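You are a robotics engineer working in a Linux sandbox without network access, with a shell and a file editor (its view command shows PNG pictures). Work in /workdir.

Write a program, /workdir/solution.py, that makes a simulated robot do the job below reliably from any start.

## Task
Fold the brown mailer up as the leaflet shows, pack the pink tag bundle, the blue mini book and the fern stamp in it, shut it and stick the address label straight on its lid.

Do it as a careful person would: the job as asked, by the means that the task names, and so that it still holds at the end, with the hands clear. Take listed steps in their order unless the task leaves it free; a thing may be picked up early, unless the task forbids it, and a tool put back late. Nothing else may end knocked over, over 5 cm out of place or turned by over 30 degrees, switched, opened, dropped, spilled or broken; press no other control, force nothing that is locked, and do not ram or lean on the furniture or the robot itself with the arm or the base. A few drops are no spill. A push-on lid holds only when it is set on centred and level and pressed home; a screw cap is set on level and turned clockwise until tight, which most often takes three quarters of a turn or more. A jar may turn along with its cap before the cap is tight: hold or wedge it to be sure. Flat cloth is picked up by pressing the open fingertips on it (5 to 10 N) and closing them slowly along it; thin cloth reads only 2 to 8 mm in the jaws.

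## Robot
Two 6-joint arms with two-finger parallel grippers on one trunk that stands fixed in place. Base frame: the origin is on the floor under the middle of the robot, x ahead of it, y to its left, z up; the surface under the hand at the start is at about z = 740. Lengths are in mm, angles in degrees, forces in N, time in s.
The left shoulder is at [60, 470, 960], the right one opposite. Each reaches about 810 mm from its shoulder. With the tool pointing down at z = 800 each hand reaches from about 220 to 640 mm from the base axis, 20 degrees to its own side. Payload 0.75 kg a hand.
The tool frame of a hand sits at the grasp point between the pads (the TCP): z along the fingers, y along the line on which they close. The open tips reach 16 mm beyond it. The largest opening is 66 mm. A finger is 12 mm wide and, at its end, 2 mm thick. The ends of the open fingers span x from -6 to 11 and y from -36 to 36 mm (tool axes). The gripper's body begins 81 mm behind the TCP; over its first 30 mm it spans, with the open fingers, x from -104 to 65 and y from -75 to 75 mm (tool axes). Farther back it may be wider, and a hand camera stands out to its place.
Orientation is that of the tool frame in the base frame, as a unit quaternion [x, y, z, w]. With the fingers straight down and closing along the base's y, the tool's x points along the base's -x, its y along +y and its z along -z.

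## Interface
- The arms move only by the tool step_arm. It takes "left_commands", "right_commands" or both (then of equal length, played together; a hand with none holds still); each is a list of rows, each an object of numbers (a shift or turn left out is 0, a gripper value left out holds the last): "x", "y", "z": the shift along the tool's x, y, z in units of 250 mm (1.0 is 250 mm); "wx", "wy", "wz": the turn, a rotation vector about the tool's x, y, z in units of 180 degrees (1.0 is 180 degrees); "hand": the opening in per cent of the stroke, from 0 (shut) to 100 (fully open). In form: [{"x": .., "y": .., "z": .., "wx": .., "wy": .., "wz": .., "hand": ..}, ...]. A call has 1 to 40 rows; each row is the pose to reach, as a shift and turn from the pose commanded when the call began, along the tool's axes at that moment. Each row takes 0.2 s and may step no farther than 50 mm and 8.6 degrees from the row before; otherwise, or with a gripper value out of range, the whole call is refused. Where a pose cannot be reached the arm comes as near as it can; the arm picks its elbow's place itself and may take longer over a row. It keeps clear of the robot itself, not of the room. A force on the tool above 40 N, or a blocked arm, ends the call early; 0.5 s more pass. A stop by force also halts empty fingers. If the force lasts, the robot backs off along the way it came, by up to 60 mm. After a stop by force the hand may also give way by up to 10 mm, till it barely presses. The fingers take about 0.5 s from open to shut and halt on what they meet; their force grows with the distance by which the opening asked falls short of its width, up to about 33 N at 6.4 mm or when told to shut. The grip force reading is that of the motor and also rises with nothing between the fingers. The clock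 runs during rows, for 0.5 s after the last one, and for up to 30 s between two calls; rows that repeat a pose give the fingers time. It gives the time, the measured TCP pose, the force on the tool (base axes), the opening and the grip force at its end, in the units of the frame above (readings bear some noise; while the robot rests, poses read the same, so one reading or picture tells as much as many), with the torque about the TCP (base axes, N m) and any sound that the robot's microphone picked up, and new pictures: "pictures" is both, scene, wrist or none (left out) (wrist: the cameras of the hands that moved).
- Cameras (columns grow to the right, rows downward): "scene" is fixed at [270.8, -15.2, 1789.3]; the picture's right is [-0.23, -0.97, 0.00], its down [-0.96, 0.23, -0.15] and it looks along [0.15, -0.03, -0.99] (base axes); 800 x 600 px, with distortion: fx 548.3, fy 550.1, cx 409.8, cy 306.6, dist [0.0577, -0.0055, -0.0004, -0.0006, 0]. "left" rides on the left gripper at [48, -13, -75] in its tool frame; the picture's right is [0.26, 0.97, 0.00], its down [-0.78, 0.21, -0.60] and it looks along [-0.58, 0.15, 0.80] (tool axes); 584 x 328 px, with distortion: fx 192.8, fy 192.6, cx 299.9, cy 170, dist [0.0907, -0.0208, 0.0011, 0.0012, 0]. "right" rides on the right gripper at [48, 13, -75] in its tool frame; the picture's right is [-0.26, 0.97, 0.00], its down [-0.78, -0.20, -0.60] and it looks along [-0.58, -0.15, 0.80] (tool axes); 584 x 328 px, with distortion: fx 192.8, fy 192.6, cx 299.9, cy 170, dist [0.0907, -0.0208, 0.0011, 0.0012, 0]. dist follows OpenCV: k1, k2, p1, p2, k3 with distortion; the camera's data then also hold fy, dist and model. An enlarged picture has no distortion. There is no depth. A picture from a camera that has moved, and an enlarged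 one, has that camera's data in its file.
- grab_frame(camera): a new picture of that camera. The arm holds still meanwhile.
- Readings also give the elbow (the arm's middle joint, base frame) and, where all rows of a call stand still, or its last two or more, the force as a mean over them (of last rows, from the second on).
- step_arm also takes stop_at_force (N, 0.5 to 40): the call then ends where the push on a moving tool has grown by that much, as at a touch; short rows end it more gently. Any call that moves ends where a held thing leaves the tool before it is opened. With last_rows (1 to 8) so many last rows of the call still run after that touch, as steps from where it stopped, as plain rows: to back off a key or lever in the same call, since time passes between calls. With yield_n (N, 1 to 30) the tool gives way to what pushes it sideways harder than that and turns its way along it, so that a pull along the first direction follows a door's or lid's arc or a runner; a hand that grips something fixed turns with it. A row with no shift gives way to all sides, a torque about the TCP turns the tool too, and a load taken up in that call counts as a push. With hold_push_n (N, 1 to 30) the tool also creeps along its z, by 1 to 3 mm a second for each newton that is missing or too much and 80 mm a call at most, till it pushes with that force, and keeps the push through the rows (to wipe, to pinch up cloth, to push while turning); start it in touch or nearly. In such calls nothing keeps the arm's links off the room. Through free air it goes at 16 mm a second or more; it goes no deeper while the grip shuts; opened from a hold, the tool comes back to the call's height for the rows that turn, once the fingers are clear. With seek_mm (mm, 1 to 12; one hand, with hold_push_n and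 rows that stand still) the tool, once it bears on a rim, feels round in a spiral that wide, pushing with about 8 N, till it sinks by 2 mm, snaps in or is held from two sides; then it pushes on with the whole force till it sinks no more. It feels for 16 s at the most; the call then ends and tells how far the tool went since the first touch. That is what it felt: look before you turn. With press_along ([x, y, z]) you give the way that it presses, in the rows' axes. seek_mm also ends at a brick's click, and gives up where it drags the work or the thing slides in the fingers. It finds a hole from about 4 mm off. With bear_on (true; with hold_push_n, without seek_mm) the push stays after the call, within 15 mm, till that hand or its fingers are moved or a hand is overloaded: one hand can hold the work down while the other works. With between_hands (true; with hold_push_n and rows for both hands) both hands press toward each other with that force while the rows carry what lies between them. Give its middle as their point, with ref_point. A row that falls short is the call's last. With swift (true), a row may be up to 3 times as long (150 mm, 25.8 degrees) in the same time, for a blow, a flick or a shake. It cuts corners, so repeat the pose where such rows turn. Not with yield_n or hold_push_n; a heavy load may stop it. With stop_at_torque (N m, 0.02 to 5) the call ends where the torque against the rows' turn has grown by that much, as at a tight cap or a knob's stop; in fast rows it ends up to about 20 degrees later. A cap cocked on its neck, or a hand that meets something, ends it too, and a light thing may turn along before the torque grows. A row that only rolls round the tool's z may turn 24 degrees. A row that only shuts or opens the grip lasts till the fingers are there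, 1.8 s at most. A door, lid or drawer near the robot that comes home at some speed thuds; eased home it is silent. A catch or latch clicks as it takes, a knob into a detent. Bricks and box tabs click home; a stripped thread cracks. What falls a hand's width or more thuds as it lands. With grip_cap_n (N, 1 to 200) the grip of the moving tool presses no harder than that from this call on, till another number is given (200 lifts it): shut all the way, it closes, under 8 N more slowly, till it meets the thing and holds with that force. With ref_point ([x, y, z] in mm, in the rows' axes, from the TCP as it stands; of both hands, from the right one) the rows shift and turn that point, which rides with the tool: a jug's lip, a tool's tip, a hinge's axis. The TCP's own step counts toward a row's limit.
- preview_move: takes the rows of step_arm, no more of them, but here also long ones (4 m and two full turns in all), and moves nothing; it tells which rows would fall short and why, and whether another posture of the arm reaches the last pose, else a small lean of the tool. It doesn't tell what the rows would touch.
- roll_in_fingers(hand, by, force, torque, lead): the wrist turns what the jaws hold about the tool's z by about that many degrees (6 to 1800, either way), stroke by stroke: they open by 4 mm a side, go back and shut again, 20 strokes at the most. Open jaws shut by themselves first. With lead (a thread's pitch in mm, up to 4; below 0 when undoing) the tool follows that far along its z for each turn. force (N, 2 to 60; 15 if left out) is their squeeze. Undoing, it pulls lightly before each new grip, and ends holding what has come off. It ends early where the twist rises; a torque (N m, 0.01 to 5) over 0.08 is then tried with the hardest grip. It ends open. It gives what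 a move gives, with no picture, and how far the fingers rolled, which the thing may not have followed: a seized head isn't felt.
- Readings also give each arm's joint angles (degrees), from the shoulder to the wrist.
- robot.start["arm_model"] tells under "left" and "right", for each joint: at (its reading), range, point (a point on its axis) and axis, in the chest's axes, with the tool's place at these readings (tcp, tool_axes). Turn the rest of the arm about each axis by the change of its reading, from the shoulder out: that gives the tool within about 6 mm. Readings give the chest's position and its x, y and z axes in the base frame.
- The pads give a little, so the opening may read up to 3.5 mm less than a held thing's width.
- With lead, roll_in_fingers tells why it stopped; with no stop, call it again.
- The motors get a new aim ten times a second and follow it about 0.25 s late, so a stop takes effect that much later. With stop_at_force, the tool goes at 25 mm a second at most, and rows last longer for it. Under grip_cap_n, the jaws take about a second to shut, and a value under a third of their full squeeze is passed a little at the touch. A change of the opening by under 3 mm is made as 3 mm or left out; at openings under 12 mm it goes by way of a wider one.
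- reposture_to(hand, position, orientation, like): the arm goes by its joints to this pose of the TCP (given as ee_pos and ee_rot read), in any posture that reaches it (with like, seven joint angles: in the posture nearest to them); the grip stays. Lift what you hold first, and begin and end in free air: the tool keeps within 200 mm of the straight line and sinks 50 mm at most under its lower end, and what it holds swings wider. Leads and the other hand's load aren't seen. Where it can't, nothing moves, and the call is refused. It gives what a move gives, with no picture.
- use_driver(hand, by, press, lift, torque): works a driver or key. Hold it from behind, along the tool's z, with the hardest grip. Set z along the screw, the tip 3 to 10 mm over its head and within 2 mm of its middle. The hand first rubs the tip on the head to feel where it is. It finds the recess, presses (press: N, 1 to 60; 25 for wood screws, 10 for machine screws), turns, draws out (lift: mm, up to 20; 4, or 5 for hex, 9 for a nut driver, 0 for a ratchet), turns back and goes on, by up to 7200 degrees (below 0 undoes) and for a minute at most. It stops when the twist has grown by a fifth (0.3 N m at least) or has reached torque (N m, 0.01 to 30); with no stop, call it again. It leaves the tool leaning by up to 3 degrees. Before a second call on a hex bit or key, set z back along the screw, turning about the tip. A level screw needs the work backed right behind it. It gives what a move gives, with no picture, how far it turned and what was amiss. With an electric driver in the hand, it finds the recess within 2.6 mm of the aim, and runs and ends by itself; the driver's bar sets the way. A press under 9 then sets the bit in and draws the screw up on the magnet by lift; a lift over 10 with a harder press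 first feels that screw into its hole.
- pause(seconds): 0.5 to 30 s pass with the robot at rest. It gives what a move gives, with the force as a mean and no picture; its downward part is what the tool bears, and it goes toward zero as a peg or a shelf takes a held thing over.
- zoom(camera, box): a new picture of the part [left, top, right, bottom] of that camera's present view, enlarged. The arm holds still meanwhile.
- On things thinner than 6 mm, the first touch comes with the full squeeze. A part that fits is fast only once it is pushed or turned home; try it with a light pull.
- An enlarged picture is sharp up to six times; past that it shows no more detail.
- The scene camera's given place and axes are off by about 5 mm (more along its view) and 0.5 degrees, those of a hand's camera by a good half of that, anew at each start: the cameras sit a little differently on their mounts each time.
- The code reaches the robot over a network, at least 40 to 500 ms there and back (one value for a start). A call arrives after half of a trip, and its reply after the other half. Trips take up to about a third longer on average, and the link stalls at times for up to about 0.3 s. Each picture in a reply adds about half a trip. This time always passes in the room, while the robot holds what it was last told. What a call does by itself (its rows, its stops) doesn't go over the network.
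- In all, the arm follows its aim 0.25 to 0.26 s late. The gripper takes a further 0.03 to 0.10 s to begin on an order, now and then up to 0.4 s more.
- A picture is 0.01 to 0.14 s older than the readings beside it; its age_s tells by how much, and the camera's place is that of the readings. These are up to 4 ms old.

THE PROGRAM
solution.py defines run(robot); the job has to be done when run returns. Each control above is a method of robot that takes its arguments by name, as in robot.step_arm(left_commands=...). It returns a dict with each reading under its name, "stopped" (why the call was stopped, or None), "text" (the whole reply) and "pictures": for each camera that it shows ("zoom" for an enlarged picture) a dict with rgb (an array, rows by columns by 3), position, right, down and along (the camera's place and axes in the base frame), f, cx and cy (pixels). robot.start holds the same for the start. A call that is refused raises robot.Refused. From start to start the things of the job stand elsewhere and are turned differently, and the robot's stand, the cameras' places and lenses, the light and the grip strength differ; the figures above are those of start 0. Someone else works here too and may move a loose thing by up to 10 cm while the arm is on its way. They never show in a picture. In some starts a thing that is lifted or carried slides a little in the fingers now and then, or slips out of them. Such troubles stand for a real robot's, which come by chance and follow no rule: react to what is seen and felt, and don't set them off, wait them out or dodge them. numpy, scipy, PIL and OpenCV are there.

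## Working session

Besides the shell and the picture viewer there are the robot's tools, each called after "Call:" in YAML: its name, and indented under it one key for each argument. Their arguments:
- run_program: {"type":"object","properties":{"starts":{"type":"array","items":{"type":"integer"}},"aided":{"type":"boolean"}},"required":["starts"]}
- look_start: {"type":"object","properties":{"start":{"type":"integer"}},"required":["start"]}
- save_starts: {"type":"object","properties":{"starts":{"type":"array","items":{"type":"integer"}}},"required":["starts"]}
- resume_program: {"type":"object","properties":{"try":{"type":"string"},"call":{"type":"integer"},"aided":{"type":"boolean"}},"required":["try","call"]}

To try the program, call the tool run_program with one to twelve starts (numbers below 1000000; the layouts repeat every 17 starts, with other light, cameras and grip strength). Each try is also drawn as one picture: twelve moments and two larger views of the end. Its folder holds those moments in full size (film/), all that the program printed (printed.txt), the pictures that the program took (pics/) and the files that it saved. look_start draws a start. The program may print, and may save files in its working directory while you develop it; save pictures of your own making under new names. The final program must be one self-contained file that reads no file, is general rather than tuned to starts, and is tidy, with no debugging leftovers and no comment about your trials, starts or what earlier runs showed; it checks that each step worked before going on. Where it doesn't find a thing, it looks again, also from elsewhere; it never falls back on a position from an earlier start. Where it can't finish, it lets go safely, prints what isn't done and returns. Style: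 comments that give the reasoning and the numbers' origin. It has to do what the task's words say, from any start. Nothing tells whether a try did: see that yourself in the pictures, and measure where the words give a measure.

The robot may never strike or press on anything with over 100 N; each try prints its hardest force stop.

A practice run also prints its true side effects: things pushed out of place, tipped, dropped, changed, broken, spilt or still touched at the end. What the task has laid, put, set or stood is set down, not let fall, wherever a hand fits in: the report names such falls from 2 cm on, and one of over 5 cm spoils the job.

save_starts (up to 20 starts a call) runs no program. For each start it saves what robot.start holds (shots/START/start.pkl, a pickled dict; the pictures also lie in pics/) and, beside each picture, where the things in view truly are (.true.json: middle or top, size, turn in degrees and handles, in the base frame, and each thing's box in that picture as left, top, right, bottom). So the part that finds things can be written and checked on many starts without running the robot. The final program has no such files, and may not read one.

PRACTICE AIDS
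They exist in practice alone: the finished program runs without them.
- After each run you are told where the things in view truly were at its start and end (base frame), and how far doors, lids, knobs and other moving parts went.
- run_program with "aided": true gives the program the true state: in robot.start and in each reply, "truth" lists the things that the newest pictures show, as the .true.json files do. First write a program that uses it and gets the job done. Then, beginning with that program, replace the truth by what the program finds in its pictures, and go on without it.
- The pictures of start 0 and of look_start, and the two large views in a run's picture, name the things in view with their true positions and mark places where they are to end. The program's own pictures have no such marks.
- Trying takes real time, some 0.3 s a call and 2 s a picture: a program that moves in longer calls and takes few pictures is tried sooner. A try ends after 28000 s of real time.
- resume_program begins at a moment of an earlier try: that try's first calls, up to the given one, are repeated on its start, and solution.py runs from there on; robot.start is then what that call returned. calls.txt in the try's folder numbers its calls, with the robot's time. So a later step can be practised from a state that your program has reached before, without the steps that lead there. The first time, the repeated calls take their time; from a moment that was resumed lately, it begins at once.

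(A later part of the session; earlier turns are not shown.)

```bash
cd /workdir; cat src/h_bench.py
```

```text
# ---------------------------------------------------------------- moves that all steps share
def lower_jaw(point, R):
    """Where the middle of the open fingertips is when the lower one of them is at this point."""
    return point + R[:, 1] * np.sign(R[2, 1]) * 100 * JAW


def named(part, arm):
    return part + (' L' if arm.sign > 0 else ' R')


def resistance(angle, length):
    """Moment in N mm with which a crease of this length resists its first folding."""
    return (0.45 * angle + 7) * length / 120


def overbend(rest):
    """How far to bend a crease, for some seconds, so that it springs back to this angle."""
    return rest / 0.64 + 8.3


class Site:
    """Where the mailer should lie for a step: near a given place, with these panels clear of the other things.

    The hands need the rectangles low (u from, to, v from, to) free of all things, and high free of the feeder.
    """

    def __init__(self, things, near, panels, low=(), high=(), dxs=(-10, 0, 10)):
        def filled(rectangles):
            return [(u, v, 0) for u0, u1, v0, v1 in rectangles
                    for u in np.linspace(u0, u1, 6) for v in np.linspace(v0, v1, 9)]
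        card = list(RIM_POINT[np.isin(RIM_PANEL, [NAMES.index(name) for name in panels])])
        card += [point * (0.5, 0.85, 1) for point in card[::3]]
        self.things, self.low, self.high = things, np.array(card + filled(low)), np.array(card + filled(low + high))
        x, y, yaw = near
        self.goal = min((Mailer(x + dx, y + dy, yaw) for dx in dxs for dy in range(-120, 121, 4)),
                        key=lambda place: abs(place.y - y) + 2 * abs(place.x - x) + 30 * self.crowding(place))

    def crowding(self, place):
        """By how much things are nearer than 18 mm. Nudging one that is to be packed matters the least."""
        def short(thing, points):
            return max(0, 18 - thing.gap(points @ place.R.T + place.at(0, 0, 0)))
        return sum(short(thing, self.low) / 2 if name in ITEMS else short(thing, self.high)
                   for name, thing in self.things.items())

    def suits(self, place, slack):
        return place.apart(self.goal) < slack and self.crowding(place) < self.crowding(self.goal) + slack / 3


class Bench(Robot):
    """The robot together with what it knows of the things before it.

    Places are given in mailer axes as for the left hand, and are mirrored for the right one.
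    """

    def __init__(self, link):
        super().__init__(link)
        self.cameras = {arm: Shot(link.start['pictures'][arm.side if arm else 'scene'], arm)
                        for arm in (None, *self.arms)}
        self.mailer, self.scene_error, self.things = None, np.zeros(6), {}
        self.locked, self.packed, self.stuck = set(), [], False
        self.bent = {name: 151 for name in NAMES}      # how far each crease was last overbent
        # A hand is 'away', 'watching', 'working', or holds the mailer in the way that is named here.
        self.duty = {arm: 'away' for arm in self.arms}

    def other(self, arm):
        return self.right if arm is self.left else self.left

    def at(self, arm, u, v, w):
        return self.mailer.at(u, arm.sign * v, w)

    def along(self, arm, u, v, w):
        return self.mailer.R @ vec(u, arm.sign * v, w)

    def aim(self, arm, heading, tilt, roll=0):
        return self.mailer.R @ pointing(arm.sign * heading, tilt, arm.sign * roll)

    def panel(self, name, folds):
        """Turn and shift of a panel if these creases were folded so."""
        Rs, ts = self.mailer.copy(folds).frames()
        return Rs[NAMES.index(name)], ts[NAMES.index(name)]

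    def aside(self, arm):
        """Free air beside the mailer, where the hand may swing round without sweeping over anything."""
        return vec(320, arm.sign * max(270, 290 + arm.sign * self.mailer.y), TABLE + 235)

    def enter(self, arm, poses, opening):
        """Make ready beside the mailer for work that passes through these poses."""
        self.release(arm)
        self.swing(arm, self.aside(arm), poses[0][1], poses)
        arm.opening, self.duty[arm] = opening, 'working'

    def leave(self, arm, *via):
        self.move({arm: [(arm.pose()[0], None, None, FREE), *[(p,) for p in via], (self.aside(arm),)]}, partly=True)
        self.duty[arm] = 'away'

    def grip(self, arm, force):
        """Shut the jaws; under a cap on their force this takes about a second."""
        self.move({arm: [(None, None, 0)] + [()] * 4}, grip_cap_n=force)

    def ungrip(self, arm, opening):
        """Open the jaws, in a call of its own so that they are clear before the hand moves."""
        self.move({arm: [(None, None, opening, FREE), (), ()]}, grip_cap_n=200)

    def release(self, *arms):
        """Take these hands off the mailer if they are holding it."""
        for arm in arms:
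            if self.duty[arm] in ('away', 'watching', 'working'):
                continue
            if self.duty[arm] in ('front wall', 'side wall'):
                self.move({arm: [(arm.pose()[0], None, None, FREE), ()]})
                self.ungrip(arm, 45)
            out = self.along(arm, 0, 30, 55) if self.duty[arm] == 'wall top' else 100 * Z
            self.leave(arm, arm.pose()[0] + out)

    def let_go(self):
        """After a mishap: open the working hands, draw them back along their fingers, and clear the table."""
        for arm in sorted(self.arms, key=lambda arm: self.duty[arm] != 'working'):
            if self.duty[arm] == 'working':
                arm.carrying = False
                tip, R = arm.pose()
                self.move({arm: [(tip, R, None, FREE)]})
                self.ungrip(arm, min(100, arm.width / (2 * JAW) + 30))
                back = tip - 60 * R[:, 2] * (tip[2] < TABLE + 200)
                self.leave(arm, back, back + max(0, TABLE + 150 - back[2]) * Z)
            self.release(arm)

    def until(self, done, step, tries=4):
        """Repeat a step, which begins from whatever the cameras last showed, until its work is done."""
        trouble = 'no progress'
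        for _ in range(tries):
            if done():
                return
            try:
                step()
            except Failed as failure:
                trouble = failure
                print('%s; letting go and looking again' % failure)
                self.let_go()
                if self.mailer:
                    self.look(self.mailer.folds)
        if not done():
            raise Failed(trouble)

    # ------------------------------------------------------------ looking
    def watch(self, arm):
        """Turn the hand's camera toward the mailer, with the fingers out of the way below it."""
        if self.duty[arm] == 'away':
            self.swing(arm, self.aside(arm), pointing(-78 * arm.sign, 16, 180))
            self.move({arm: [(None, None, 100)]})
            self.duty[arm] = 'watching'

    def shots(self, points):
        """Enlarged pictures of these points, from the scene camera and from the hands that are free."""
        for arm in self.arms:
            self.watch(arm)
        return [close_up(self, arm, points) for arm in (None, *self.arms) if not arm or self.duty[arm] == 'watching']

    def look(self, expected=None):
        """Measure the mailer anew. The creases that are named have moved, probably to these angles."""
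        self.mailer = track(self, self.mailer.copy(expected), list(expected or ()))

    def moved(self):
        """Look, and give up the step if the mailer is no longer where the hands took it to be."""
        before = self.mailer
        self.look()
        if self.mailer.apart(before) > 20:
            raise Failed('the mailer has moved')

    # ------------------------------------------------------------ holding
    def press(self, spots, force):
        """Set the shut fingertips of one hand or both down on the card: {arm: (point, tool axes)}."""
        # A leaning fingertip touches with its corner, 6 mm from its middle.
        low = {arm: point + 6 * abs(R[2, 0]) * Z for arm, (point, R) in spots.items()}
        for arm, (point, R) in spots.items():
            self.enter(arm, [(point + 100 * Z, R), (point, R)], 0)
        self.move({arm: [(p + 100 * Z,), (p + 8 * Z,)] for arm, p in low.items()})
        self.settle(*spots)
        self.move({arm: [(p - Z,), (None, None, None, -force * Z)] for arm, p in low.items()}, step=4)

    def spot(self, arm, place, attitude=None, goal=None):
        """A point on the flat card and the tool's axes; by default the hand leans toward its shoulder."""
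        point = self.at(arm, *place, CARD)
        if attitude:
            return point, self.aim(arm, *attitude)
        end = (goal or self.mailer).at(place[0], arm.sign * place[1], CARD)
        reach = point - arm.points[1]
        choices = [pointing(np.degrees(np.arctan2(reach[1], reach[0])), tilt) for tilt in (62, 70, 78, 86, 54)]
        return point, arm.choose(choices, lambda R: [(p, R) for p in (point + 100 * Z, point, end, end + 100 * Z)])

    def hold(self, arm, place, attitude=None, force=14):
        """Pin the card to the mat with one fingertip."""
        if self.duty[arm] != (place, force):
            self.press({arm: self.spot(arm, place, attitude)}, force)
            self.duty[arm] = (place, force)
            self.moved()

    def carry(self, arm, goal):
        """Slide the box, one of whose walls is between the jaws, to the goal."""
        tip, R = arm.pose()
        self.move({arm: [(tip, R, 0, -2 * Z), (), ()]}, grip_cap_n=25)
        self.move({arm: [(goal.at(*self.mailer.local(tip)), goal.R @ self.mailer.R.T @ R), (), ()]}, step=8)
        self.mailer = goal.copy(self.mailer.folds)

    def clamp(self, arm, goal=None):
        """Pinch the front wall and bear down on it, which keeps the box from sliding and from turning."""
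        if self.duty[arm] == 'front wall' and not goal:
            return
        tip, R = self.at(arm, -61.5, 36, 54), self.aim(arm, -90, 55, 180)
        self.enter(arm, [(tip + 70 * Z, R), (tip, R)], 50)
        self.move({arm: [(tip + 70 * Z,), (tip,)]})
        self.settle(arm)
        self.grip(arm, 25)
        if not 0.8 < arm.width < 7:
            raise Failed('the front wall is not between the jaws')
        if goal:
            self.carry(arm, goal)
        self.move({arm: [(None, None, None, -10 * Z), ()]})
        self.duty[arm] = 'front wall'
        self.moved()

    def steady(self, arm):
        """Bear down on the top of a side wall, the one place that the closing lid leaves free."""
        if self.duty[arm] == 'wall top':
            return
        tip, R = self.at(arm, -22, 91, 77), self.aim(arm, -90, 58, 180)
        self.enter(arm, [(tip, R)], 60)
        self.move({arm: [(self.at(arm, -22, 125, 130),), (tip + 8 * Z,)]})
        self.settle(arm)
        self.move({arm: [(tip,), (None, None, None, -10 * Z), ()]}, step=4)
        self.duty[arm] = 'wall top'
        self.moved()

    # ------------------------------------------------------------ placing
    def slide(self, goal):
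        """Slide the blank toward the goal under two fingertips, which grip card better than card grips the mat."""
        start = self.mailer
        # The back ears are far from the robot's platform; once they are up, the side strips serve.
        spot = ((98, 116), None) if start.folds['back'] < 10 else ((30, 152), (-90, 60))
        self.press({arm: self.spot(arm, *spot, goal) for arm in self.arms}, 4)
        paths, ends = {}, {}
        for arm in self.arms:
            place = (*start.local(arm.pose()[0])[:2], arm.pose(arm.aim)[0][2] - TABLE)
            way = [Mailer(start.x + t * (goal.x - start.x), start.y + t * (goal.y - start.y),
                          start.yaw + t * (goal.yaw - start.yaw)).at(*place) for t in (0.02, 0.25, 0.5, 0.75, 1)]
            paths[arm] = [(p, None, None, 2.5 * unit(way[-1] - way[0]) - 4 * Z) for p in way] + [()]
            ends[arm] = way[-1]
        self.move(paths, step=6)
        for _ in range(3):
            short = {arm: (ends[arm] - arm.pose()[0]) * vec(1, 1, 0) for arm in self.arms}
            if max(map(np.linalg.norm, short.values())) < 3:
                break
            self.move({arm: [(arm.pose(arm.aim)[0] + short[arm],), ()] for arm in self.arms}, step=4)
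        self.mailer = goal.copy(start.folds)
        self.move({arm: [(arm.pose()[0], None, None, FREE), (arm.pose()[0] + 100 * Z,), (self.aside(arm),)]
                   for arm in self.arms})
        self.duty = {arm: 'away' for arm in self.arms}

    def place(self, site, slack):
        """Bring the mailer to the site, unless it is near enough already."""
        def once():
            raised = [arm for arm in self.arms if self.mailer.folds[named('outer', arm)] > 10]
            if raised:
                self.release(*self.arms)
                self.clamp(next(arm for arm in self.arms if arm in self.locked or arm not in raised), site.goal)
                self.release(*self.arms)
            else:
                self.slide(site.goal)
            self.look()
        if not site.suits(self.mailer, slack):
            self.until(lambda: site.suits(self.mailer, 0.7 * slack), once, 5)
```

```bash
cd /workdir; cat src/i_fold.py
```

```text
# ---------------------------------------------------------------- folding the box
# Where a fingertip pins the mailer down, how the hand stands (heading, tilt, roll), and the force.
STRIP_HOLD = ((-30, 205), (-90, 72, -90), 12)
EAR_HOLD = ((-10, 118), (-90, 86, 180), 10)
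BOTTOM_HOLD = ((-25, 50), (-90, 86, 180), 14)
STRIPS = ('inner L', 'inner R')


def height(b, arm, name, edge):
    """How high a point on the edge of a panel is above the table."""
    return b.mailer.point(name, edge[0], arm.sign * edge[1])[2] - TABLE


def hook(b, arm, name, edge, inward, width, attitude, top, hold):
    """Lift the edge of a panel that lies flat, so that a finger can get under it afterwards.

    No finger is thin enough to slip under the card. So one slides along the mat up to the edge
    while the other hand pins the blank, and as long as it pushes toward the crease, friction
    lets it take the edge along on an arc. The panel keeps about a third of that bend.
    """
    other, push = b.other(arm), 7
    b.hold(other, *hold, force=18)
    R, d = b.aim(arm, *attitude), b.along(arm, *inward, 0)
    foot = b.at(arm, *edge, 0)

    def finger(point, force=None):
        return lower_jaw(point, R), R, None, force
    b.enter(arm, [finger(foot)], 100)
    b.move({arm: [finger(foot - 5 * d + 90 * Z), finger(foot - 5 * d + 8 * Z)]})
    b.settle(arm)
    b.move({arm: [finger(foot - 5 * d, -3 * Z), ()]}, step=3)
    b.move({arm: [finger(foot, push * d - 3 * Z), (), ()], other: [(None, None, None, -3 * d - 18 * Z)]})
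    # The edge slips off a finger that keeps moving, but stays on one that halts every few millimetres.
    for a in range(3, top + 1, 3):
        spoke = Z * sind(a) - d * cosd(a)
        b.move({arm: [finger(foot + width * d + 0.5 * Z + (width - 0.8) * spoke, -push * spoke)]})
    out = foot - 15 * d
    b.move({arm: [(arm.pose()[0], None, None, FREE), finger(out + (width * sind(top) + 5) * Z), finger(out + 100 * Z)],
            other: [(other.pose()[0], None, None, -10 * Z)]}, step=12)
    b.leave(arm)
    b.release(other)
    b.look({name: 0.55 * (top - 15)})


def raise_front(b):
    """Push the front wall up and over, far enough for it to spring back upright."""
    # From x = 395 on, the hand at the wall's edge clears the robot's platform.
    b.place(Site(b.things, (412, -10, 0), NAMES, dxs=(0, 10)), 15)
    # Both hands reach farthest near the robot's middle line.
    arm, other, v = b.left, b.right, np.clip(10 - b.mailer.y, 28, 70)
    edge = (-134, v)
    if height(b, arm, 'front', edge) < 15:
        return hook(b, arm, 'front', edge, (1, 0), 72.5, (0, 77, -90), 48, ((38, -v), (-90, 55, -90)))
    b.hold(other, (40, 60), (-90, 55, -90))
    R, ahead, start = b.aim(arm, 0, 80, -90), b.mailer.R[:, 0], b.mailer.folds['front']

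    def against(a):
        """At first the wall's edge rides on the finger; beyond upright the tip bears on its face."""
        r, off, past = (72, 0, 10 + a / 8) if a < 90 else (55, 2.5, 0)
        spoke, normal = Z * sind(a) - ahead * cosd(a), ahead * sind(a) + Z * cosd(a)
        point = b.at(arm, -61.5, max(v, 45), CARD / 2) + r * spoke - off * normal + past * R[:, 2]
        return lower_jaw(point, R), R, None, resistance(a, 180) / r * normal + ahead * max(0, 1 - a / 90)
    # The jaws' play takes 8 degrees off the bend; a second go adds what the first fell short by.
    top = b.bent['front'] = min(163, b.bent['front'] + (88 - start) / 0.64 if start > 70 else overbend(88) + 8)
    outside = against(start)[0] - 8 * ahead
    b.enter(arm, [(outside, R), against(top)], 100)
    b.move({arm: [(outside + 80 * Z,), (outside,)]})
    b.move({arm: [against(a) for a in np.linspace(start, 86, 12)]}, step=6)
    b.move({arm: [against(a) for a in np.linspace(95, top, 7)]}, step=10)
    b.settle(arm)
    b.wait(12)
    b.move({arm: [(against(a)[0], R, None, FREE) for a in (140, 125, 110, 96, 70)]}, step=10)
    b.leave(arm, against(70)[0] + 70 * Z)
    b.release(other)
    b.look({'front': 86})


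def raise_back(b):
    """Raise the back wall by a wing of the lid, which keeps the lid in line with the wall."""
    # At x = 322 the lid is within reach, and a hand at the side walls still clears the platform.
    b.place(Site(b.things, (322, -10, 1), [name for name in NAMES if not name.startswith('front')]), 20)
    arm = b.left if b.mailer.y > -40 else b.right
    other, name, edge = b.other(arm), named('wing', arm), (200, 145.2)
    if height(b, arm, name, edge) < 7:
        return hook(b, arm, name, edge, (0, -1), 63.5, (-90, 68, -90), 30, ((200, 20), None))

    def grip(wall, lid, wing, opening=0):
        """The lower finger lies under the wing, 38 mm from its crease."""
        R, t = b.panel(name, {'back': wall, 'lid': lid, name: wing})
        return (R @ vec(200, arm.sign * 119.7, JAW * opening or CARD / 2) + t,
                R @ pointing(-90 * arm.sign, 0, -90 * arm.sign), opening)
    top = 159       # with the give of lid and wing this bends the wall to about 145 degrees

    def over(wall):
        """The lid is held back a little so that it passes above the front wall."""
        part = (wall - 76) / (top - 76)
        return grip(wall, -7 - 23 * part, -6 - 4 * part)
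    b.hold(other, (-15, 45), (-90, 66))
    folds = b.mailer.folds
    if folds['back'] < 15:
        R = b.aim(arm, -90, 42, -90)
        under = [(lower_jaw(b.at(arm, 200, v, w), R), R) for v, w in ((160, 70), (155, 8), (150, 3.5), (120, 3.5))]
        b.enter(arm, [*under, grip(0, 0, 40), over(76), over(top), over(104)], 100)
        b.move({arm: under[:2]})
        b.settle(arm)
        b.move({arm: under[2:]}, step=5)
        b.move({arm: [grip(0, 0, 38, 100), grip(8, 4, 36, 100), grip(16, 8, 30, 100)]}, step=8)
        b.move({arm: [grip(16, 8, 30, opening) for opening in (80, 60, 40, 25, 12, 0, 0, 0, 0)]})
        rise = [grip(a, 12 - a / 4, 39.6 - 0.6 * a) for a in range(20, 77, 8)]
    else:
        tip, R, _ = grip(folds['back'], folds['lid'], folds[name])
        b.enter(arm, [(tip, R), over(76), over(top), over(104)], 60)
        b.move({arm: [(tip - 70 * R[:, 2],), (tip,)]})
        b.grip(arm, 200)
        rise = [over(a) for a in np.linspace(min(folds['back'] + 5, 76), 76, 6)]
    if not 0.8 < arm.width < 7:
        raise Failed('the wing is not between the jaws')
    b.move({arm: rise}, step=12)
    # The wall is about to sweep over the bottom, so the other hand moves out to the strip.
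    b.release(other)
    b.press({other: b.spot(other, *STRIP_HOLD[:2])}, 7)
    b.duty[other] = 'strip'

    def bend(angles):
        return [(*over(a), resistance(a, 180) / 73 * b.along(arm, -sind(a), 0, cosd(a)) - Z) for a in angles]
    b.move({arm: bend(np.linspace(83, top, 12)), other: [(None, None, None, b.along(arm, 1.5, 0, -7))]}, step=12,
           grip_cap_n=14)
    b.settle(arm)
    b.wait(12)
    b.move({arm: [(*over(a), FREE) for a in np.linspace(top - 10, 104, 5)]}, step=12)
    b.ungrip(arm, 100)
    tip, R, _ = over(104)
    b.leave(arm, tip - 45 * R[:, 2], tip - 45 * R[:, 2] + 90 * Z)
    b.release(other)
    b.look({'back': 86, 'lid': -6, name: 0})


def bend_back(b):
    """Press the back wall over with the fingertips: through the lid it cannot be bent far enough to stay."""
    b.place(Site(b.things, (322, -10, 1), STRIPS), 40)
    start = b.mailer.folds['back'] - 3
    top = b.bent['back'] = b.bent['back'] + 5

    def against(arm, a, off=3, out=0):
        """The fingers come round the ear from behind, and stand up as the wall goes down."""
        heading, tilt, r = [np.interp(a, (85, 110, 150), values) for values in
                            ((-135, -133, -125), (22, 34, 60), (58, 56, 54))]
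        point = b.mailer.copy({'back': a}).point('back', 61.5 + r, arm.sign * 72, -off)
        return point + b.along(arm, 0, out, out / 2), b.aim(arm, heading, tilt)

    def poses(arm):
        return [against(arm, start, 26, 105), against(arm, start, 26)] + [against(arm, a) for a in (start, 110, top)]
    arm = max(b.arms, key=lambda arm: arm.posture_for(poses(arm))[0])
    b.hold(b.other(arm), *STRIP_HOLD)
    b.enter(arm, poses(arm), 0)
    b.move({arm: poses(arm)[:3]})
    # Past 137 degrees the ears bear on the side strips, and the wall takes a much harder push.
    b.move({arm: [(*against(arm, a), None, np.interp(a, (95, 137, 150), (0, 2.5, 6)) * b.along(arm, -sind(a), 0, cosd(a)))
                  for a in np.linspace(start, top, 12)]}, step=6)
    b.settle(arm)
    b.wait(12)
    b.move({arm: [(*against(arm, a), None, FREE) for a in np.linspace(top - 8, 82, 9)]
            + [against(arm, 82, 26), against(arm, 82, 26, 105)]}, step=8)
    b.leave(arm)
    b.release(b.other(arm))
    b.look({'back': 91, 'lid': -3, 'back ear L': -15, 'back ear R': -15})


def hold_for_ear(b, arm):
    """The hand that comes behind the right back ear needs room beside the feeder."""
    b.place(Site(b.things, (322, -5, 1), STRIPS, high=((60, 170, -262, -200),)), 26)
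    b.hold(b.other(arm), *EAR_HOLD)


def fold_back_ear(b, arm):
    """Push a back ear round with the fingertips; the wing above it leaves no room for a grip."""
    name = named('back ear', arm)
    hold_for_ear(b, arm)
    start = b.mailer.folds[name]
    top = b.bent[name] = min(162, b.bent[name] + (89 - start) / 0.64 if start > 70 else overbend(89) + 6)

    def behind(a, off=4, back=0):
        """Steep at first, to keep the camera above the feeder; then flat and low, under the wing.

        The push makes the wall lean back by some degrees.
        """
        heading, tilt, w, lean = [np.interp(a, (0, 30, 60, 90, 120, 155), values) for values in (
            (-105, -95, -85, -84, -82, -77), (52, 43, 38, 36, 32, 31), (32, 32, 30, 27, 23, 22), (0, 0, 2, 4, 5, 5))]
        R, wall = b.aim(arm, heading, tilt), min(b.mailer.folds['back'], 90 - lean)
        return b.mailer.copy({name: a, 'back': wall}).point(name, 61.5 + w, arm.sign * 137.7, -off) - back * R[:, 2], R
    b.enter(arm, [behind(a) for a in (start, 60, top, 80)], 0)
    b.move({arm: [(behind(start, 16, 40)[0] + 70 * Z * (start < 40),), behind(start, 16, 18), behind(start, 16)]})
    b.settle(arm)
    b.move({arm: [(*behind(a), None, resistance(a, 68) / 48 * unit(behind(a + 1)[0] - behind(a)[0]))
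                  for a in np.linspace(start, top, 12)]}, step=8)
    b.settle(arm)
    b.wait(12)
    b.move({arm: [(*behind(a), None, FREE) for a in np.linspace(top - 8, 80, 6)] + [behind(80, 8, 80)]}, step=12)
    b.leave(arm)
    b.look({name: 89, 'back': 84})


def fold_front_ear(b, arm):
    """Take a front ear between the jaws, which keeps its wall from leaning, and overbend it."""
    name = named('front ear', arm)
    hold_for_ear(b, arm)
    start, leaning = b.mailer.folds[name] + 8, b.mailer.folds['front']

    def grip(a, opening=0):
        R, t = b.panel(name, {name: a, 'front': np.interp(a, (start, start + 40), (leaning, 87))})
        z, x = vec(sind(80), -arm.sign * cosd(80), 0), vec(cosd(80), arm.sign * sind(80), 0)
        return R @ vec(-103.5, arm.sign * 132.7, CARD / 2) + t, R @ axes(z, np.cross(z, x)), opening
    tip, R, _ = grip(start)
    top = b.bent[name] = min(160, b.bent[name] + (97 - start) / 0.64 if start > 78 else overbend(89) + 3)
    # At the end of the arc the wrist may run out of roll; the jaws then stay a little behind the ear.
    turned = arm.choose(top - np.arange(0, 16, 3), lambda top: [grip(a) for a in (start, 100, top)])
    b.enter(arm, [grip(a) for a in (start, 100, turned, 90)], 55)
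    b.move({arm: [(tip - 60 * R[:, 2] + 60 * Z,), (tip - 60 * R[:, 2],), (tip,)]})
    b.settle(arm)
    b.move({arm: [grip(start, opening) for opening in (50, 30, 15, 0, 0, 0)]})
    if not 0.8 < arm.width < 7:
        raise Failed('the ear is not between the jaws')
    b.move({arm: [(grip(a)[0], grip(min(a, turned))[1]) for a in np.linspace(start, top, 14)[1:]]}, step=12)
    b.settle(arm)
    b.wait(12)
    b.move({arm: [grip(a) for a in np.linspace(top - 16, 90, 6)]}, step=12)
    b.ungrip(arm, 40)
    tip, R, _ = grip(90)
    b.leave(arm, tip - 60 * R[:, 2], tip - 60 * R[:, 2] + 60 * Z)
    b.look({name: 89, 'front': 87})


def leaning_wall(b):
    """Below 85 degrees a wall lifts its ears into the side walls' way; beyond 90.5 it is in their way itself."""
    return next((wall for wall in ('back', 'front') if abs(b.mailer.folds[wall] - 87.6) > 2.4), None)


def stand(b, arm, wall):
    """Set a wall to 88 degrees with the jaws loosely astride it: within some degrees a crease stays as it is put."""
    start, opening = b.mailer.folds[wall], 40
    name, point, z = {'back': (named('wing', arm), (200, 98), (-sind(25), -cosd(25))),
                      'front': ('front', (-125, 45), (sind(60), -cosd(60)))}[wall]

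    def astride(a, lead=0, back=0):
        R, t = b.panel(name, {wall: a})
        fingers = vec(z[0], arm.sign * z[1], 0)
        tool = R @ axes(fingers, Z)
        return (R @ (vec(point[0], arm.sign * point[1], CARD / 2 + lead) - back * fingers) + t,
                tool @ turn(180 * Z) if tool[2, 0] > 0 else tool)
    b.enter(arm, [astride(start, back=80), astride(start), astride(88)], opening)
    b.move({arm: [astride(start, back=80), astride(start)]}, step=15)
    b.move({arm: [astride(88, np.sign(88 - start) * (JAW * opening - CARD / 2))]}, step=2)
    b.settle(arm)
    b.move({arm: [astride(88), astride(88, back=80)]}, step=10)
    b.leave(arm)
    b.look({wall: 88, 'lid': b.mailer.folds['lid']})


def curl_strip(b, arm):
    """Get a finger under a side strip, grip its end and crease the outer wall by standing it up."""
    outer, top, inner = (named(part, arm) for part in ('outer', 'top', 'inner'))

    def grip(a, bend, opening=0):
        R, t = b.panel(inner, {outer: a, top: 8, inner: bend})
        return (R @ vec(-33, arm.sign * 211.1, JAW * opening or CARD / 2) + t,
                R @ pointing(-90 * arm.sign, 0, -90 * arm.sign), opening)
    R = b.aim(arm, -90, 55, -90)
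    under = [(lower_jaw(b.at(arm, -33, v, w), R), R) for v, w in ((258, 70), (252, 9), (248, 4), (228, 5), (212, 18))]
    b.enter(arm, [*under, grip(45, 26), grip(91, 5), grip(55, 15)], 100)
    b.move({arm: under[:2]})
    b.settle(arm)
    b.move({arm: under[2:] + [grip(2, 45, 100)]}, step=8)
    b.move({arm: [grip(2, 45, opening) for opening in (80, 60, 40, 25, 12, 0, 0, 0, 0)]})
    if not 0.8 < arm.width < 7:
        raise Failed('the side strip is not between the jaws')
    b.move({arm: [grip(a, 47 - 0.46 * a) for a in np.linspace(15, 91, 6)]}, step=10)
    b.wait(6)
    b.move({arm: [grip(75, 10), grip(55, 15)]}, step=12)
    b.ungrip(arm, 50)
    tip, R, _ = grip(55, 15)
    b.leave(arm, tip - 55 * R[:, 2], b.at(arm, -33, 250, 130))
    b.look({outer: 50, top: 5, inner: 20})


def astride(b, arm, v, w, tilt, opening, finger=1, skew=0):
    """A pose with the jaws across a side wall and the outer (1) or inner (-1) fingertip at v, w."""
    R = b.aim(arm, skew - 90, tilt, 90)
    inward = R[:, 1] * np.sign(R[:, 1] @ b.along(arm, 0, -1, 0))
    return b.at(arm, -10, v, w) + finger * JAW * opening * inward, R, opening


def roll_strip(b, arm):
    """Roll the strip over the ears and squeeze the double wall until its tabs click into the bottom."""
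    outer, top, inner = (named(part, arm) for part in ('outer', 'top', 'inner'))
    # The inner finger pushes a straight strip up, rides over it and draws its end down; the outer one then
    # backs the wall. A strip that has been rolled before hangs over the ears, and the outer finger alone stands it up.
    straight = [(*pose, -1) for pose in (
        (200, 170, 85, 60), (200, 70, 82, 60), (165, 70, 80, 60), (125, 80, 76, 80), (101, 83, 74, 100),
        (92, 81, 73, 100), (88, 74, 72, 100), (83, 73, 71, 100), (68, 78, 66, 100), (48, 80, 61, 100))]
    rolled = [(*pose, 100, 1) for pose in ((185, 130, 74), (180, 60, 70), (148, 51, 62), (124, 55, 62), (110, 58, 63),
                                           (96, 55, 64))]
    backed = [(96, 45, 64, 100, 1), (96, 30, 72, 92, 1)]
    way = (rolled if b.mailer.folds[top] + b.mailer.folds[inner] > 55 else straight) + backed
    square = astride(b, arm, 90, 20, 89, 0)

    def skewed(way):
        return arm.choose([[astride(b, arm, *pose, skew) for pose in way] for skew in range(0, 30, 4)],
                          lambda path: path + [square])
    path = skewed(way)
    b.enter(arm, path + [square], path[0][2])
    b.move({arm: path[:2]})
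    b.move({arm: path[2:5]}, step=8)
    b.settle(arm)
    b.move({arm: path[5:8]}, step=2)
    b.move({arm: path[7:]}, step=8)
    b.release(b.other(arm))
    b.look({outer: 88, top: 75, inner: 45})
    heard = b.clicks
    for attempt in range(5):
        b.move({arm: [astride(b, arm, 96, 29, 82, 67), astride(b, arm, 96, 22, 89, 50)]}, step=6)
        b.settle(arm)
        b.move({arm: [astride(b, arm, 90, 20, 84 if attempt else 89, 0)] + [()] * 5}, step=6, grip_cap_n=30)
        # Three layers of card read under 10.2 mm: the tabs are then over their slots, and the fingers rub them in.
        for depth, force in ((0, 8), (2, 14), (4, 20)):
            if b.clicks < heard + 2 and arm.width < 10.2 and arm.pose()[0][2] > TABLE + 16:
                b.move({arm: [(*astride(b, arm, 90, 20 - depth, 89, 0), -force * Z), (), ()]}, step=3, grip_cap_n=10)
        if b.clicks > heard:
            b.mailer.folds.update({outer: 90, top: 82, inner: 98})
            b.duty[arm] = 'side wall'
            b.locked.add(arm)
            return b.look()
        # Where the tabs have stalled on the bottom, each fresh squeeze sets the creases a little further.
        shut = arm.width < 10.2
        b.move({arm: [(None, None, None, FREE), astride(b, arm, 96, 30, 80, 80), (), ()]})
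        b.look({top: 60, inner: 80})
        if shut and attempt:
            break
    # The strip's spring would lift the box along with the fingers, so the box is held while they leave.
    b.move({arm: skewed(rolled + backed)[-1:]}, step=8)
    b.look({outer: 80, top: 50, inner: 70})
    b.hold(b.other(arm), *BOTTOM_HOLD)
    b.move({arm: skewed(rolled + backed)[::-1]}, step=8, partly=True)
    b.leave(arm)
    b.look({outer: 51, top: 40, inner: 50})


def side_site(b):
    """Where the mailer leaves room for the work on the next side strip, or for what follows the last."""
    if not b.locked:
        return Site(b.things, (322, np.clip(b.mailer.y, -30, 30), 0), STRIPS, low=((-55, 10, 246, 285),))
    if len(b.locked) == 1:
        return Site(b.things, (330, 25, 0), ('bottom', 'outer R', 'inner R'), high=((-60, 15, -350, -246),))
    return Site(b.things, HOME, ('bottom',))


def build_side(b, arm):
    """Take the next step with a side strip."""
    inner, edge = named('inner', arm), (-10, 243.4)
    if height(b, arm, inner, edge) < 12 and b.mailer.folds[named('outer', arm)] < 25:
        b.place(side_site(b), 26)
        return hook(b, arm, inner, edge, (0, -1), 74, (-90, 68, -90), 54, ((-12, 50), BOTTOM_HOLD[1]))
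    if b.mailer.folds[named('outer', arm)] < 25:
        b.hold(b.other(arm), *BOTTOM_HOLD)
        return curl_strip(b, arm)
    b.place(side_site(b), 60)
    for _ in range(3):
        if leaning_wall(b):
            stand(b, b.other(arm), leaning_wall(b))
    b.hold(b.other(arm), *BOTTOM_HOLD)
    roll_strip(b, arm)
    if arm in b.locked:
        b.carry(arm, side_site(b).goal)
        b.release(arm)
        b.look()


def fold_box(b):
    """The leaflet's first four steps: front and back wall, ears, outer walls, inner walls."""
    def fold(name):
        return b.mailer.folds[name]
    b.until(lambda: fold('front') > (75 if b.bent['front'] > 162 else 84.5), lambda: raise_front(b), 9)
    b.until(lambda: fold('back') > 60, lambda: raise_back(b), 9)
    b.until(lambda: fold('back') > 86 or b.bent['back'] > 159, lambda: bend_back(b))
    for arm in b.arms:
        for name, step in ((named('back ear', arm), fold_back_ear), (named('front ear', arm), fold_front_ear)):
            b.until(lambda: fold(name) > (75 if b.bent[name] > 159 else 84), lambda: step(b, arm), 5)
    for arm in b.arms:
        b.until(lambda: arm in b.locked, lambda: build_side(b, arm), 10)
```

```bash
cd /workdir; cat src/j_pack.py
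```

```text
# ---------------------------------------------------------------- packing and shutting
def pack(b, name):
    """Lay one thing in the middle of the box, on top of those that are there."""
    arm = b.left
    b.release(arm)
    thing = find_item(b, name)

    def hand(heading):
        """Leaning by 8 degrees keeps the camera clear of the open lid."""
        return pointing(heading, 82, 180)

    def way_in():
        level = CARD + sum(ITEMS[done][2] for done in b.packed)
        return [(b.mailer.at(4, v, w), hand(b.mailer.yaw)) for v, w in ((190, 130), (0, 115), (0, level + 13), (0, level + 5))]

    def way_up(flip):
        return [(thing.centre + (w - thing.size[2] / 2) * Z, hand(thing.yaw + flip)) for w in (120, 30, 5)]
    rating, q, flip = max(((*arm.posture_for(way_up(flip) + way_up(flip)[:1] + way_in()), flip) for flip in (0, 180)),
                          key=lambda option: option[0])
    if rating < -2:
        raise Failed('the %s is out of reach' % name)
    b.repose(arm, q)
    b.duty[arm], arm.opening = 'working', min(100, (thing.size[1] + 20) / (2 * JAW))
    b.move({arm: [(way_up(flip)[0][0] - 50 * Z,)]})
    seen = check_item(b, arm, name, thing)
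    seen.yaw = thing.yaw + wrap(seen.yaw - thing.yaw, 180)
    thing = b.things[name] = seen
    above, near, down = way_up(flip)
    b.move({arm: [near]})
    b.settle(arm)
    b.move({arm: [down]}, step=8)
    b.settle(arm)
    b.grip(arm, 8)

    def held():
        # The pads give by up to 3.5 mm.
        if not -5 < arm.width - thing.size[1] < 4:
            raise Failed('the %s is not between the jaws' % name)
    held()
    arm.carrying = True
    b.move({arm: [above] + way_in()[:1]}, step=20)
    held()
    b.look()
    _, over, near, down = way_in()
    b.move({arm: [over]}, step=20)
    b.settle(arm)
    held()
    b.move({arm: [near]}, step=12)
    b.settle(arm)
    b.move({arm: [down, (None, None, None, -2 * Z), ()]}, step=4)
    held()
    arm.carrying = False
    b.ungrip(arm, (thing.size[1] + 10) / (2 * JAW))
    b.leave(arm, over[0], way_in()[0][0])
    b.look()
    b.packed.append(name)
    del b.things[name]


def fold_flap(b):
    """Crease the tuck flap no further than tucking needs: its spring is what holds the lid shut."""
    arm = b.left
    b.clamp(b.right, Mailer(*HOME) if b.mailer.apart(Mailer(*HOME)) > 15 else None)

    def grip(a, flip, opening=0, back=0):
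        R, t = b.panel('flap', {'flap': a})
        z = vec(-sind(15), -cosd(15), 0)
        return R @ (vec(300, 62, CARD / 2) - back * z) + t, R @ axes(z, flip * Z), opening
    start, top = b.mailer.folds['flap'], 112
    flip = max((1, -1), key=lambda flip: arm.posture_for(
        [grip(start, flip, back=90)] + [grip(a, flip) for a in (start, 55, top)])[0])
    b.enter(arm, [grip(start, flip, back=90)] + [grip(a, flip) for a in (start, 55, top, 62)], 60)
    b.move({arm: [grip(start, flip, 60, back) for back in (90, 30, 0)]})
    b.settle(arm)
    b.move({arm: [grip(start, flip, opening) for opening in (40, 20, 0, 0, 0)]})
    if not 0.8 < arm.width < 7:
        raise Failed('the flap is not between the jaws')
    b.move({arm: [grip(a, flip) for a in np.linspace(start, top, 13)[1:]]}, step=12)
    b.settle(arm)
    b.move({arm: [grip(a, flip) for a in np.linspace(top - 10, 62, 5)]}, step=12)
    b.ungrip(arm, 40)
    b.leave(arm, grip(62, flip, back=90)[0])
    b.look({'flap': 60, 'lid': b.mailer.folds['lid']})


def fold_wing(b, arm):
    """Push a wing round with one finger, then squeeze it flat on the lid so that it stays past square."""
    name = named('wing', arm)
    b.clamp(b.other(arm))
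    lid, t = b.panel('lid', {})
    R = lid @ axes(vec(-sind(25), -arm.sign * cosd(25), 0), Z)
    R = R @ turn(180 * Z) if R[2, 0] > 0 else R

    def behind(a, out=0, push=False):
        """The front finger behind the wing; while pushing it leads by what the lid and the arm give."""
        r = np.interp(a, (0, 60, 90, 140), (52, 54, 50, 45))
        lead, force = np.interp(a, (-15, 15, 60, 100), (0, 7, 7, 0)), np.interp(a, (-15, 15, 140), (0, 0.8, 1.2))
        point = vec(194, arm.sign * (81.7 + r * cosd(a) + out), CARD / 2 + r * sind(a) + push * lead - 100 * JAW)
        return lid @ point + t, R, 100, push * force * lid @ vec(0, -arm.sign * sind(a), cosd(a))
    start = min(b.mailer.folds[name], 90) - 15
    sweep = [behind(a, push=True) for a in np.linspace(start, 135, 11)[1:]]
    b.enter(arm, sweep, 100)
    b.move({arm: [behind(start, 70), behind(start)]})
    b.settle(arm)
    b.move({arm: sweep}, step=10)
    flat = lid @ vec(194, arm.sign * 42, 1.5 * CARD) + t
    b.move({arm: [(flat, R, 30, FREE), (flat, R, 0), (), ()]}, step=6, grip_cap_n=6)
    b.wait(3)
    if not 4 < arm.width < 14:
        raise Failed('wing and lid are not between the jaws')
    b.ungrip(arm, 30)
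    b.move({arm: [behind(135), behind(110), behind(90), behind(90, 70)]}, step=12)
    b.leave(arm)
    b.look({name: 100, 'lid': b.mailer.folds['lid']})


def shut_lid(b):
    """One hand spans lid and flap, swings them down and tucks the flap in behind the front wall."""
    arm = b.right
    b.steady(b.left)

    def on_lid(a, r, off=0):
        return b.mailer.copy({'lid': a}).point('lid', 255 - r, -25, -off)

    def span(rear, front, tilt):
        d = (rear - front) @ b.mailer.R
        R = b.mailer.R @ turn(Y * np.degrees(np.arctan2(-d[2], d[0]))) @ pointing(90, tilt)
        return (rear + front) / 2, R, min(100, np.linalg.norm(d) / (2 * JAW))

    def both(a, flap, r, off=0, tilt=66):
        """One fingertip on the lid, r from the flap's crease, and one on the flap."""
        return span(on_lid(a, r, off), b.mailer.copy({'lid': a, 'flap': flap}).point('flap', 295, -25, 0), tilt)

    def lid_only(a, r):
        return span(on_lid(a, r), on_lid(a, r) - b.mailer.R @ vec(66, 0, 6), 66)
    start = b.mailer.folds['lid']
    swing = [both(a, 86 + a / 5, 12 + a * a / 90) for a in (10, 25, 40, 48) if a > start + 4]
    # The open lid is at the end of the arm's reach, and leaning toward the shoulder gains some.
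    first = arm.choose([both(start, 86 + start / 5, 12 + max(start, 0) ** 2 / 90, 8, tilt) for tilt in (66, 60, 54, 48)],
                       lambda pose: [(pose[0] + 42 * Z, pose[1]), pose])
    b.enter(arm, [(first[0] + 42 * Z, first[1]), first, *swing, both(66, 120, 40), lid_only(90, 25)], first[2])
    b.move({arm: [(b.at(arm, 20, 200, 235),), (first[0] + 42 * Z,)]})
    b.settle(arm)
    b.move({arm: [first] + swing}, step=8)
    b.settle(arm)
    # The flap must be at 106 degrees as it passes the front wall; the jaws' play takes up the rest.
    tuck = [both(50, 108, 40), both(50, 124, 38), ()] + [both(a, 124, 38) for a in (55, 60, 66)]
    b.move({arm: tuck + [both(66, 100, 40), lid_only(67, 38)]}, step=5)
    b.look({'lid': 67, 'flap': 105})
    if b.mailer.point('flap', 320, 0) @ b.mailer.R[:, 0] < b.mailer.point('front', -134, 0) @ b.mailer.R[:, 0]:
        raise Failed('the flap is outside the front wall')
    b.move({arm: [lid_only(72, 35), lid_only(80, 30), lid_only(88, 25)]}, step=5)
    b.move({arm: [(*lid_only(90, 25), -8 * Z), (), ()]}, step=3)
    b.leave(arm, lid_only(90, 25)[0] + 100 * Z)
    b.release(b.left)
    b.look({'lid': 91, 'flap': 88})


def shut_box(b):
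    b.until(lambda: b.mailer.folds['flap'] > 45, lambda: fold_flap(b))
    for arm in b.arms:
        b.until(lambda: b.mailer.folds[named('wing', arm)] > 88, lambda: fold_wing(b, arm))
    b.release(*b.arms)
    b.look()
    b.until(lambda: b.mailer.folds['lid'] > 86, lambda: shut_lid(b))


# ---------------------------------------------------------------- the label
def label_hand(heading, slope, swivel, roll):
    """Jaws on the faces of a label that slopes down along its length; the fingers come in askew by swivel."""
    R = pointing(heading, slope, roll)
    return turn(R[:, 1] * np.sign(R[2, 1]) * swivel) @ R


def stick_label(b):
    """Peel the label off the feeder by its free end, and roll it down on the lid from the far end on."""
    arm, other = b.right, b.left
    label = find_label(b)
    length, bite = label.size[0] - 11, 11 - label.size[0] / 2

    def on_lid(u, w):
        return b.mailer.at(u, LABEL_PLACE, 75 + w)

    def poses(style):
        R, placing = label_hand(label.yaw, 30, *style), label_hand(b.mailer.yaw, 38, *style)
        grip = label.at(bite, 0)
        return [(grip - 50 * R[:, 2] + 90 * Z, R), (label.at(bite - 45, 0), R), (grip, R), (grip + 110 * Z, R),
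                (on_lid(-14, 95), placing), (on_lid(bite, 7), placing), (on_lid(-60, 9), placing)]
    style = max(((swivel, roll) for swivel in (35, 22, 48) for roll in (90, -90)),
                key=lambda style: round(arm.posture_for(poses(style))[0]))
    b.swing(arm, *poses(style)[0], poses(style)[1:])
    b.duty[arm], arm.opening = 'working', 45
    b.move({arm: [poses(style)[1]]})
    b.settle(arm)
    label = b.things['label'] = check_label(b, arm, label)
    _, before, grip, _, over, _, _ = poses(style)
    b.move({arm: [before, grip]}, step=8)
    b.settle(arm)
    b.move({arm: [(grip[0] + 4 * Z,)]})
    b.grip(arm, 10)
    # 63 mm of the label stick to the liner; the part that is free is kept straight, at 33 degrees.
    b.move({arm: [(label.at(-18 + min(k, 63) - (16 + k) * cosd(33), 0) + (16 + k) * sind(33) * Z,)
                  for k in (5, 10, 20, 30, 45, 63, 75, 90)]}, step=4)
    b.look()
    b.move({arm: [(arm.pose(arm.aim)[0] + 45 * Z,), (on_lid(-14, 95), label_hand(b.mailer.yaw, 38, *style))]}, step=15)
    b.settle(arm)
    shift, skew = label_in_hand(b, arm, label_hand(b.mailer.yaw, 38, *style))
    R = label_hand(b.mailer.yaw - skew, 38, *style)
    for slope in (46, 38, 28, 16, 5):
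        b.move({arm: [(on_lid(46 - length * cosd(min(slope, 38)), length * sind(slope)) - shift, R)]}, step=4)
        b.settle(arm)
    # The other hand holds the label down while the finger slides out from under the glue.
    R = b.aim(other, -90, 60)
    b.press({other: (on_lid(22, 0), R)}, 5)
    b.ungrip(arm, 15)
    b.move({arm: [(on_lid(u, 9) - shift,) for u in (-40, -50, -60)]}, step=3)
    b.move({arm: [(on_lid(-66, 55),), (b.mailer.at(-50, -150, 150),)]})
    b.duty[arm], b.duty[other] = 'away', 'lid'
    b.stuck = True


def smooth_label(b):
    """Press the label down all over, two spots at a time, from the middle outward."""
    arm = b.left
    b.release(arm)
    b.look()
    R = b.aim(arm, -90, 66)
    b.enter(arm, [(b.mailer.at(0, LABEL_PLACE, 80), R)], 0)
    b.move({arm: [(b.mailer.at(0, LABEL_PLACE, 130),)]})
    for v in (0, 21, -21):
        for u, opening in ((0, 40), (7, 100), (-7, 100)):
            spot = b.mailer.at(u, LABEL_PLACE + v, 76)
            b.move({arm: [(spot + 10 * Z, R, opening)]}, step=10)
            b.move({arm: [(spot,), (None, None, None, -6 * Z), (), (None, None, None, FREE), (spot + 10 * Z,)]}, step=4)
    b.leave(arm, arm.pose()[0] + 60 * Z)


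def run(robot):
    b = Bench(robot)
    steps = [('finding the things', survey), ('folding the mailer', fold_box),
             *[('packing the ' + name, lambda b, name=name: b.until(lambda: name in b.packed, lambda: pack(b, name), 6))
               for name in ITEMS],
             ('shutting the mailer', shut_box),
             ('sticking the label on', lambda b: b.until(lambda: b.stuck, lambda: stick_label(b))),
             ('smoothing the label', smooth_label)]
    for i, (_, step) in enumerate(steps):
        try:
            step(b)
        except (Failed, robot.Refused) as trouble:
            print('Stopped: %s. Not done: %s.' % (trouble, ', '.join(what for what, _ in steps[i:])))
            b.let_go()
            return
    print('The mailer is folded, packed, shut and labelled.')
```

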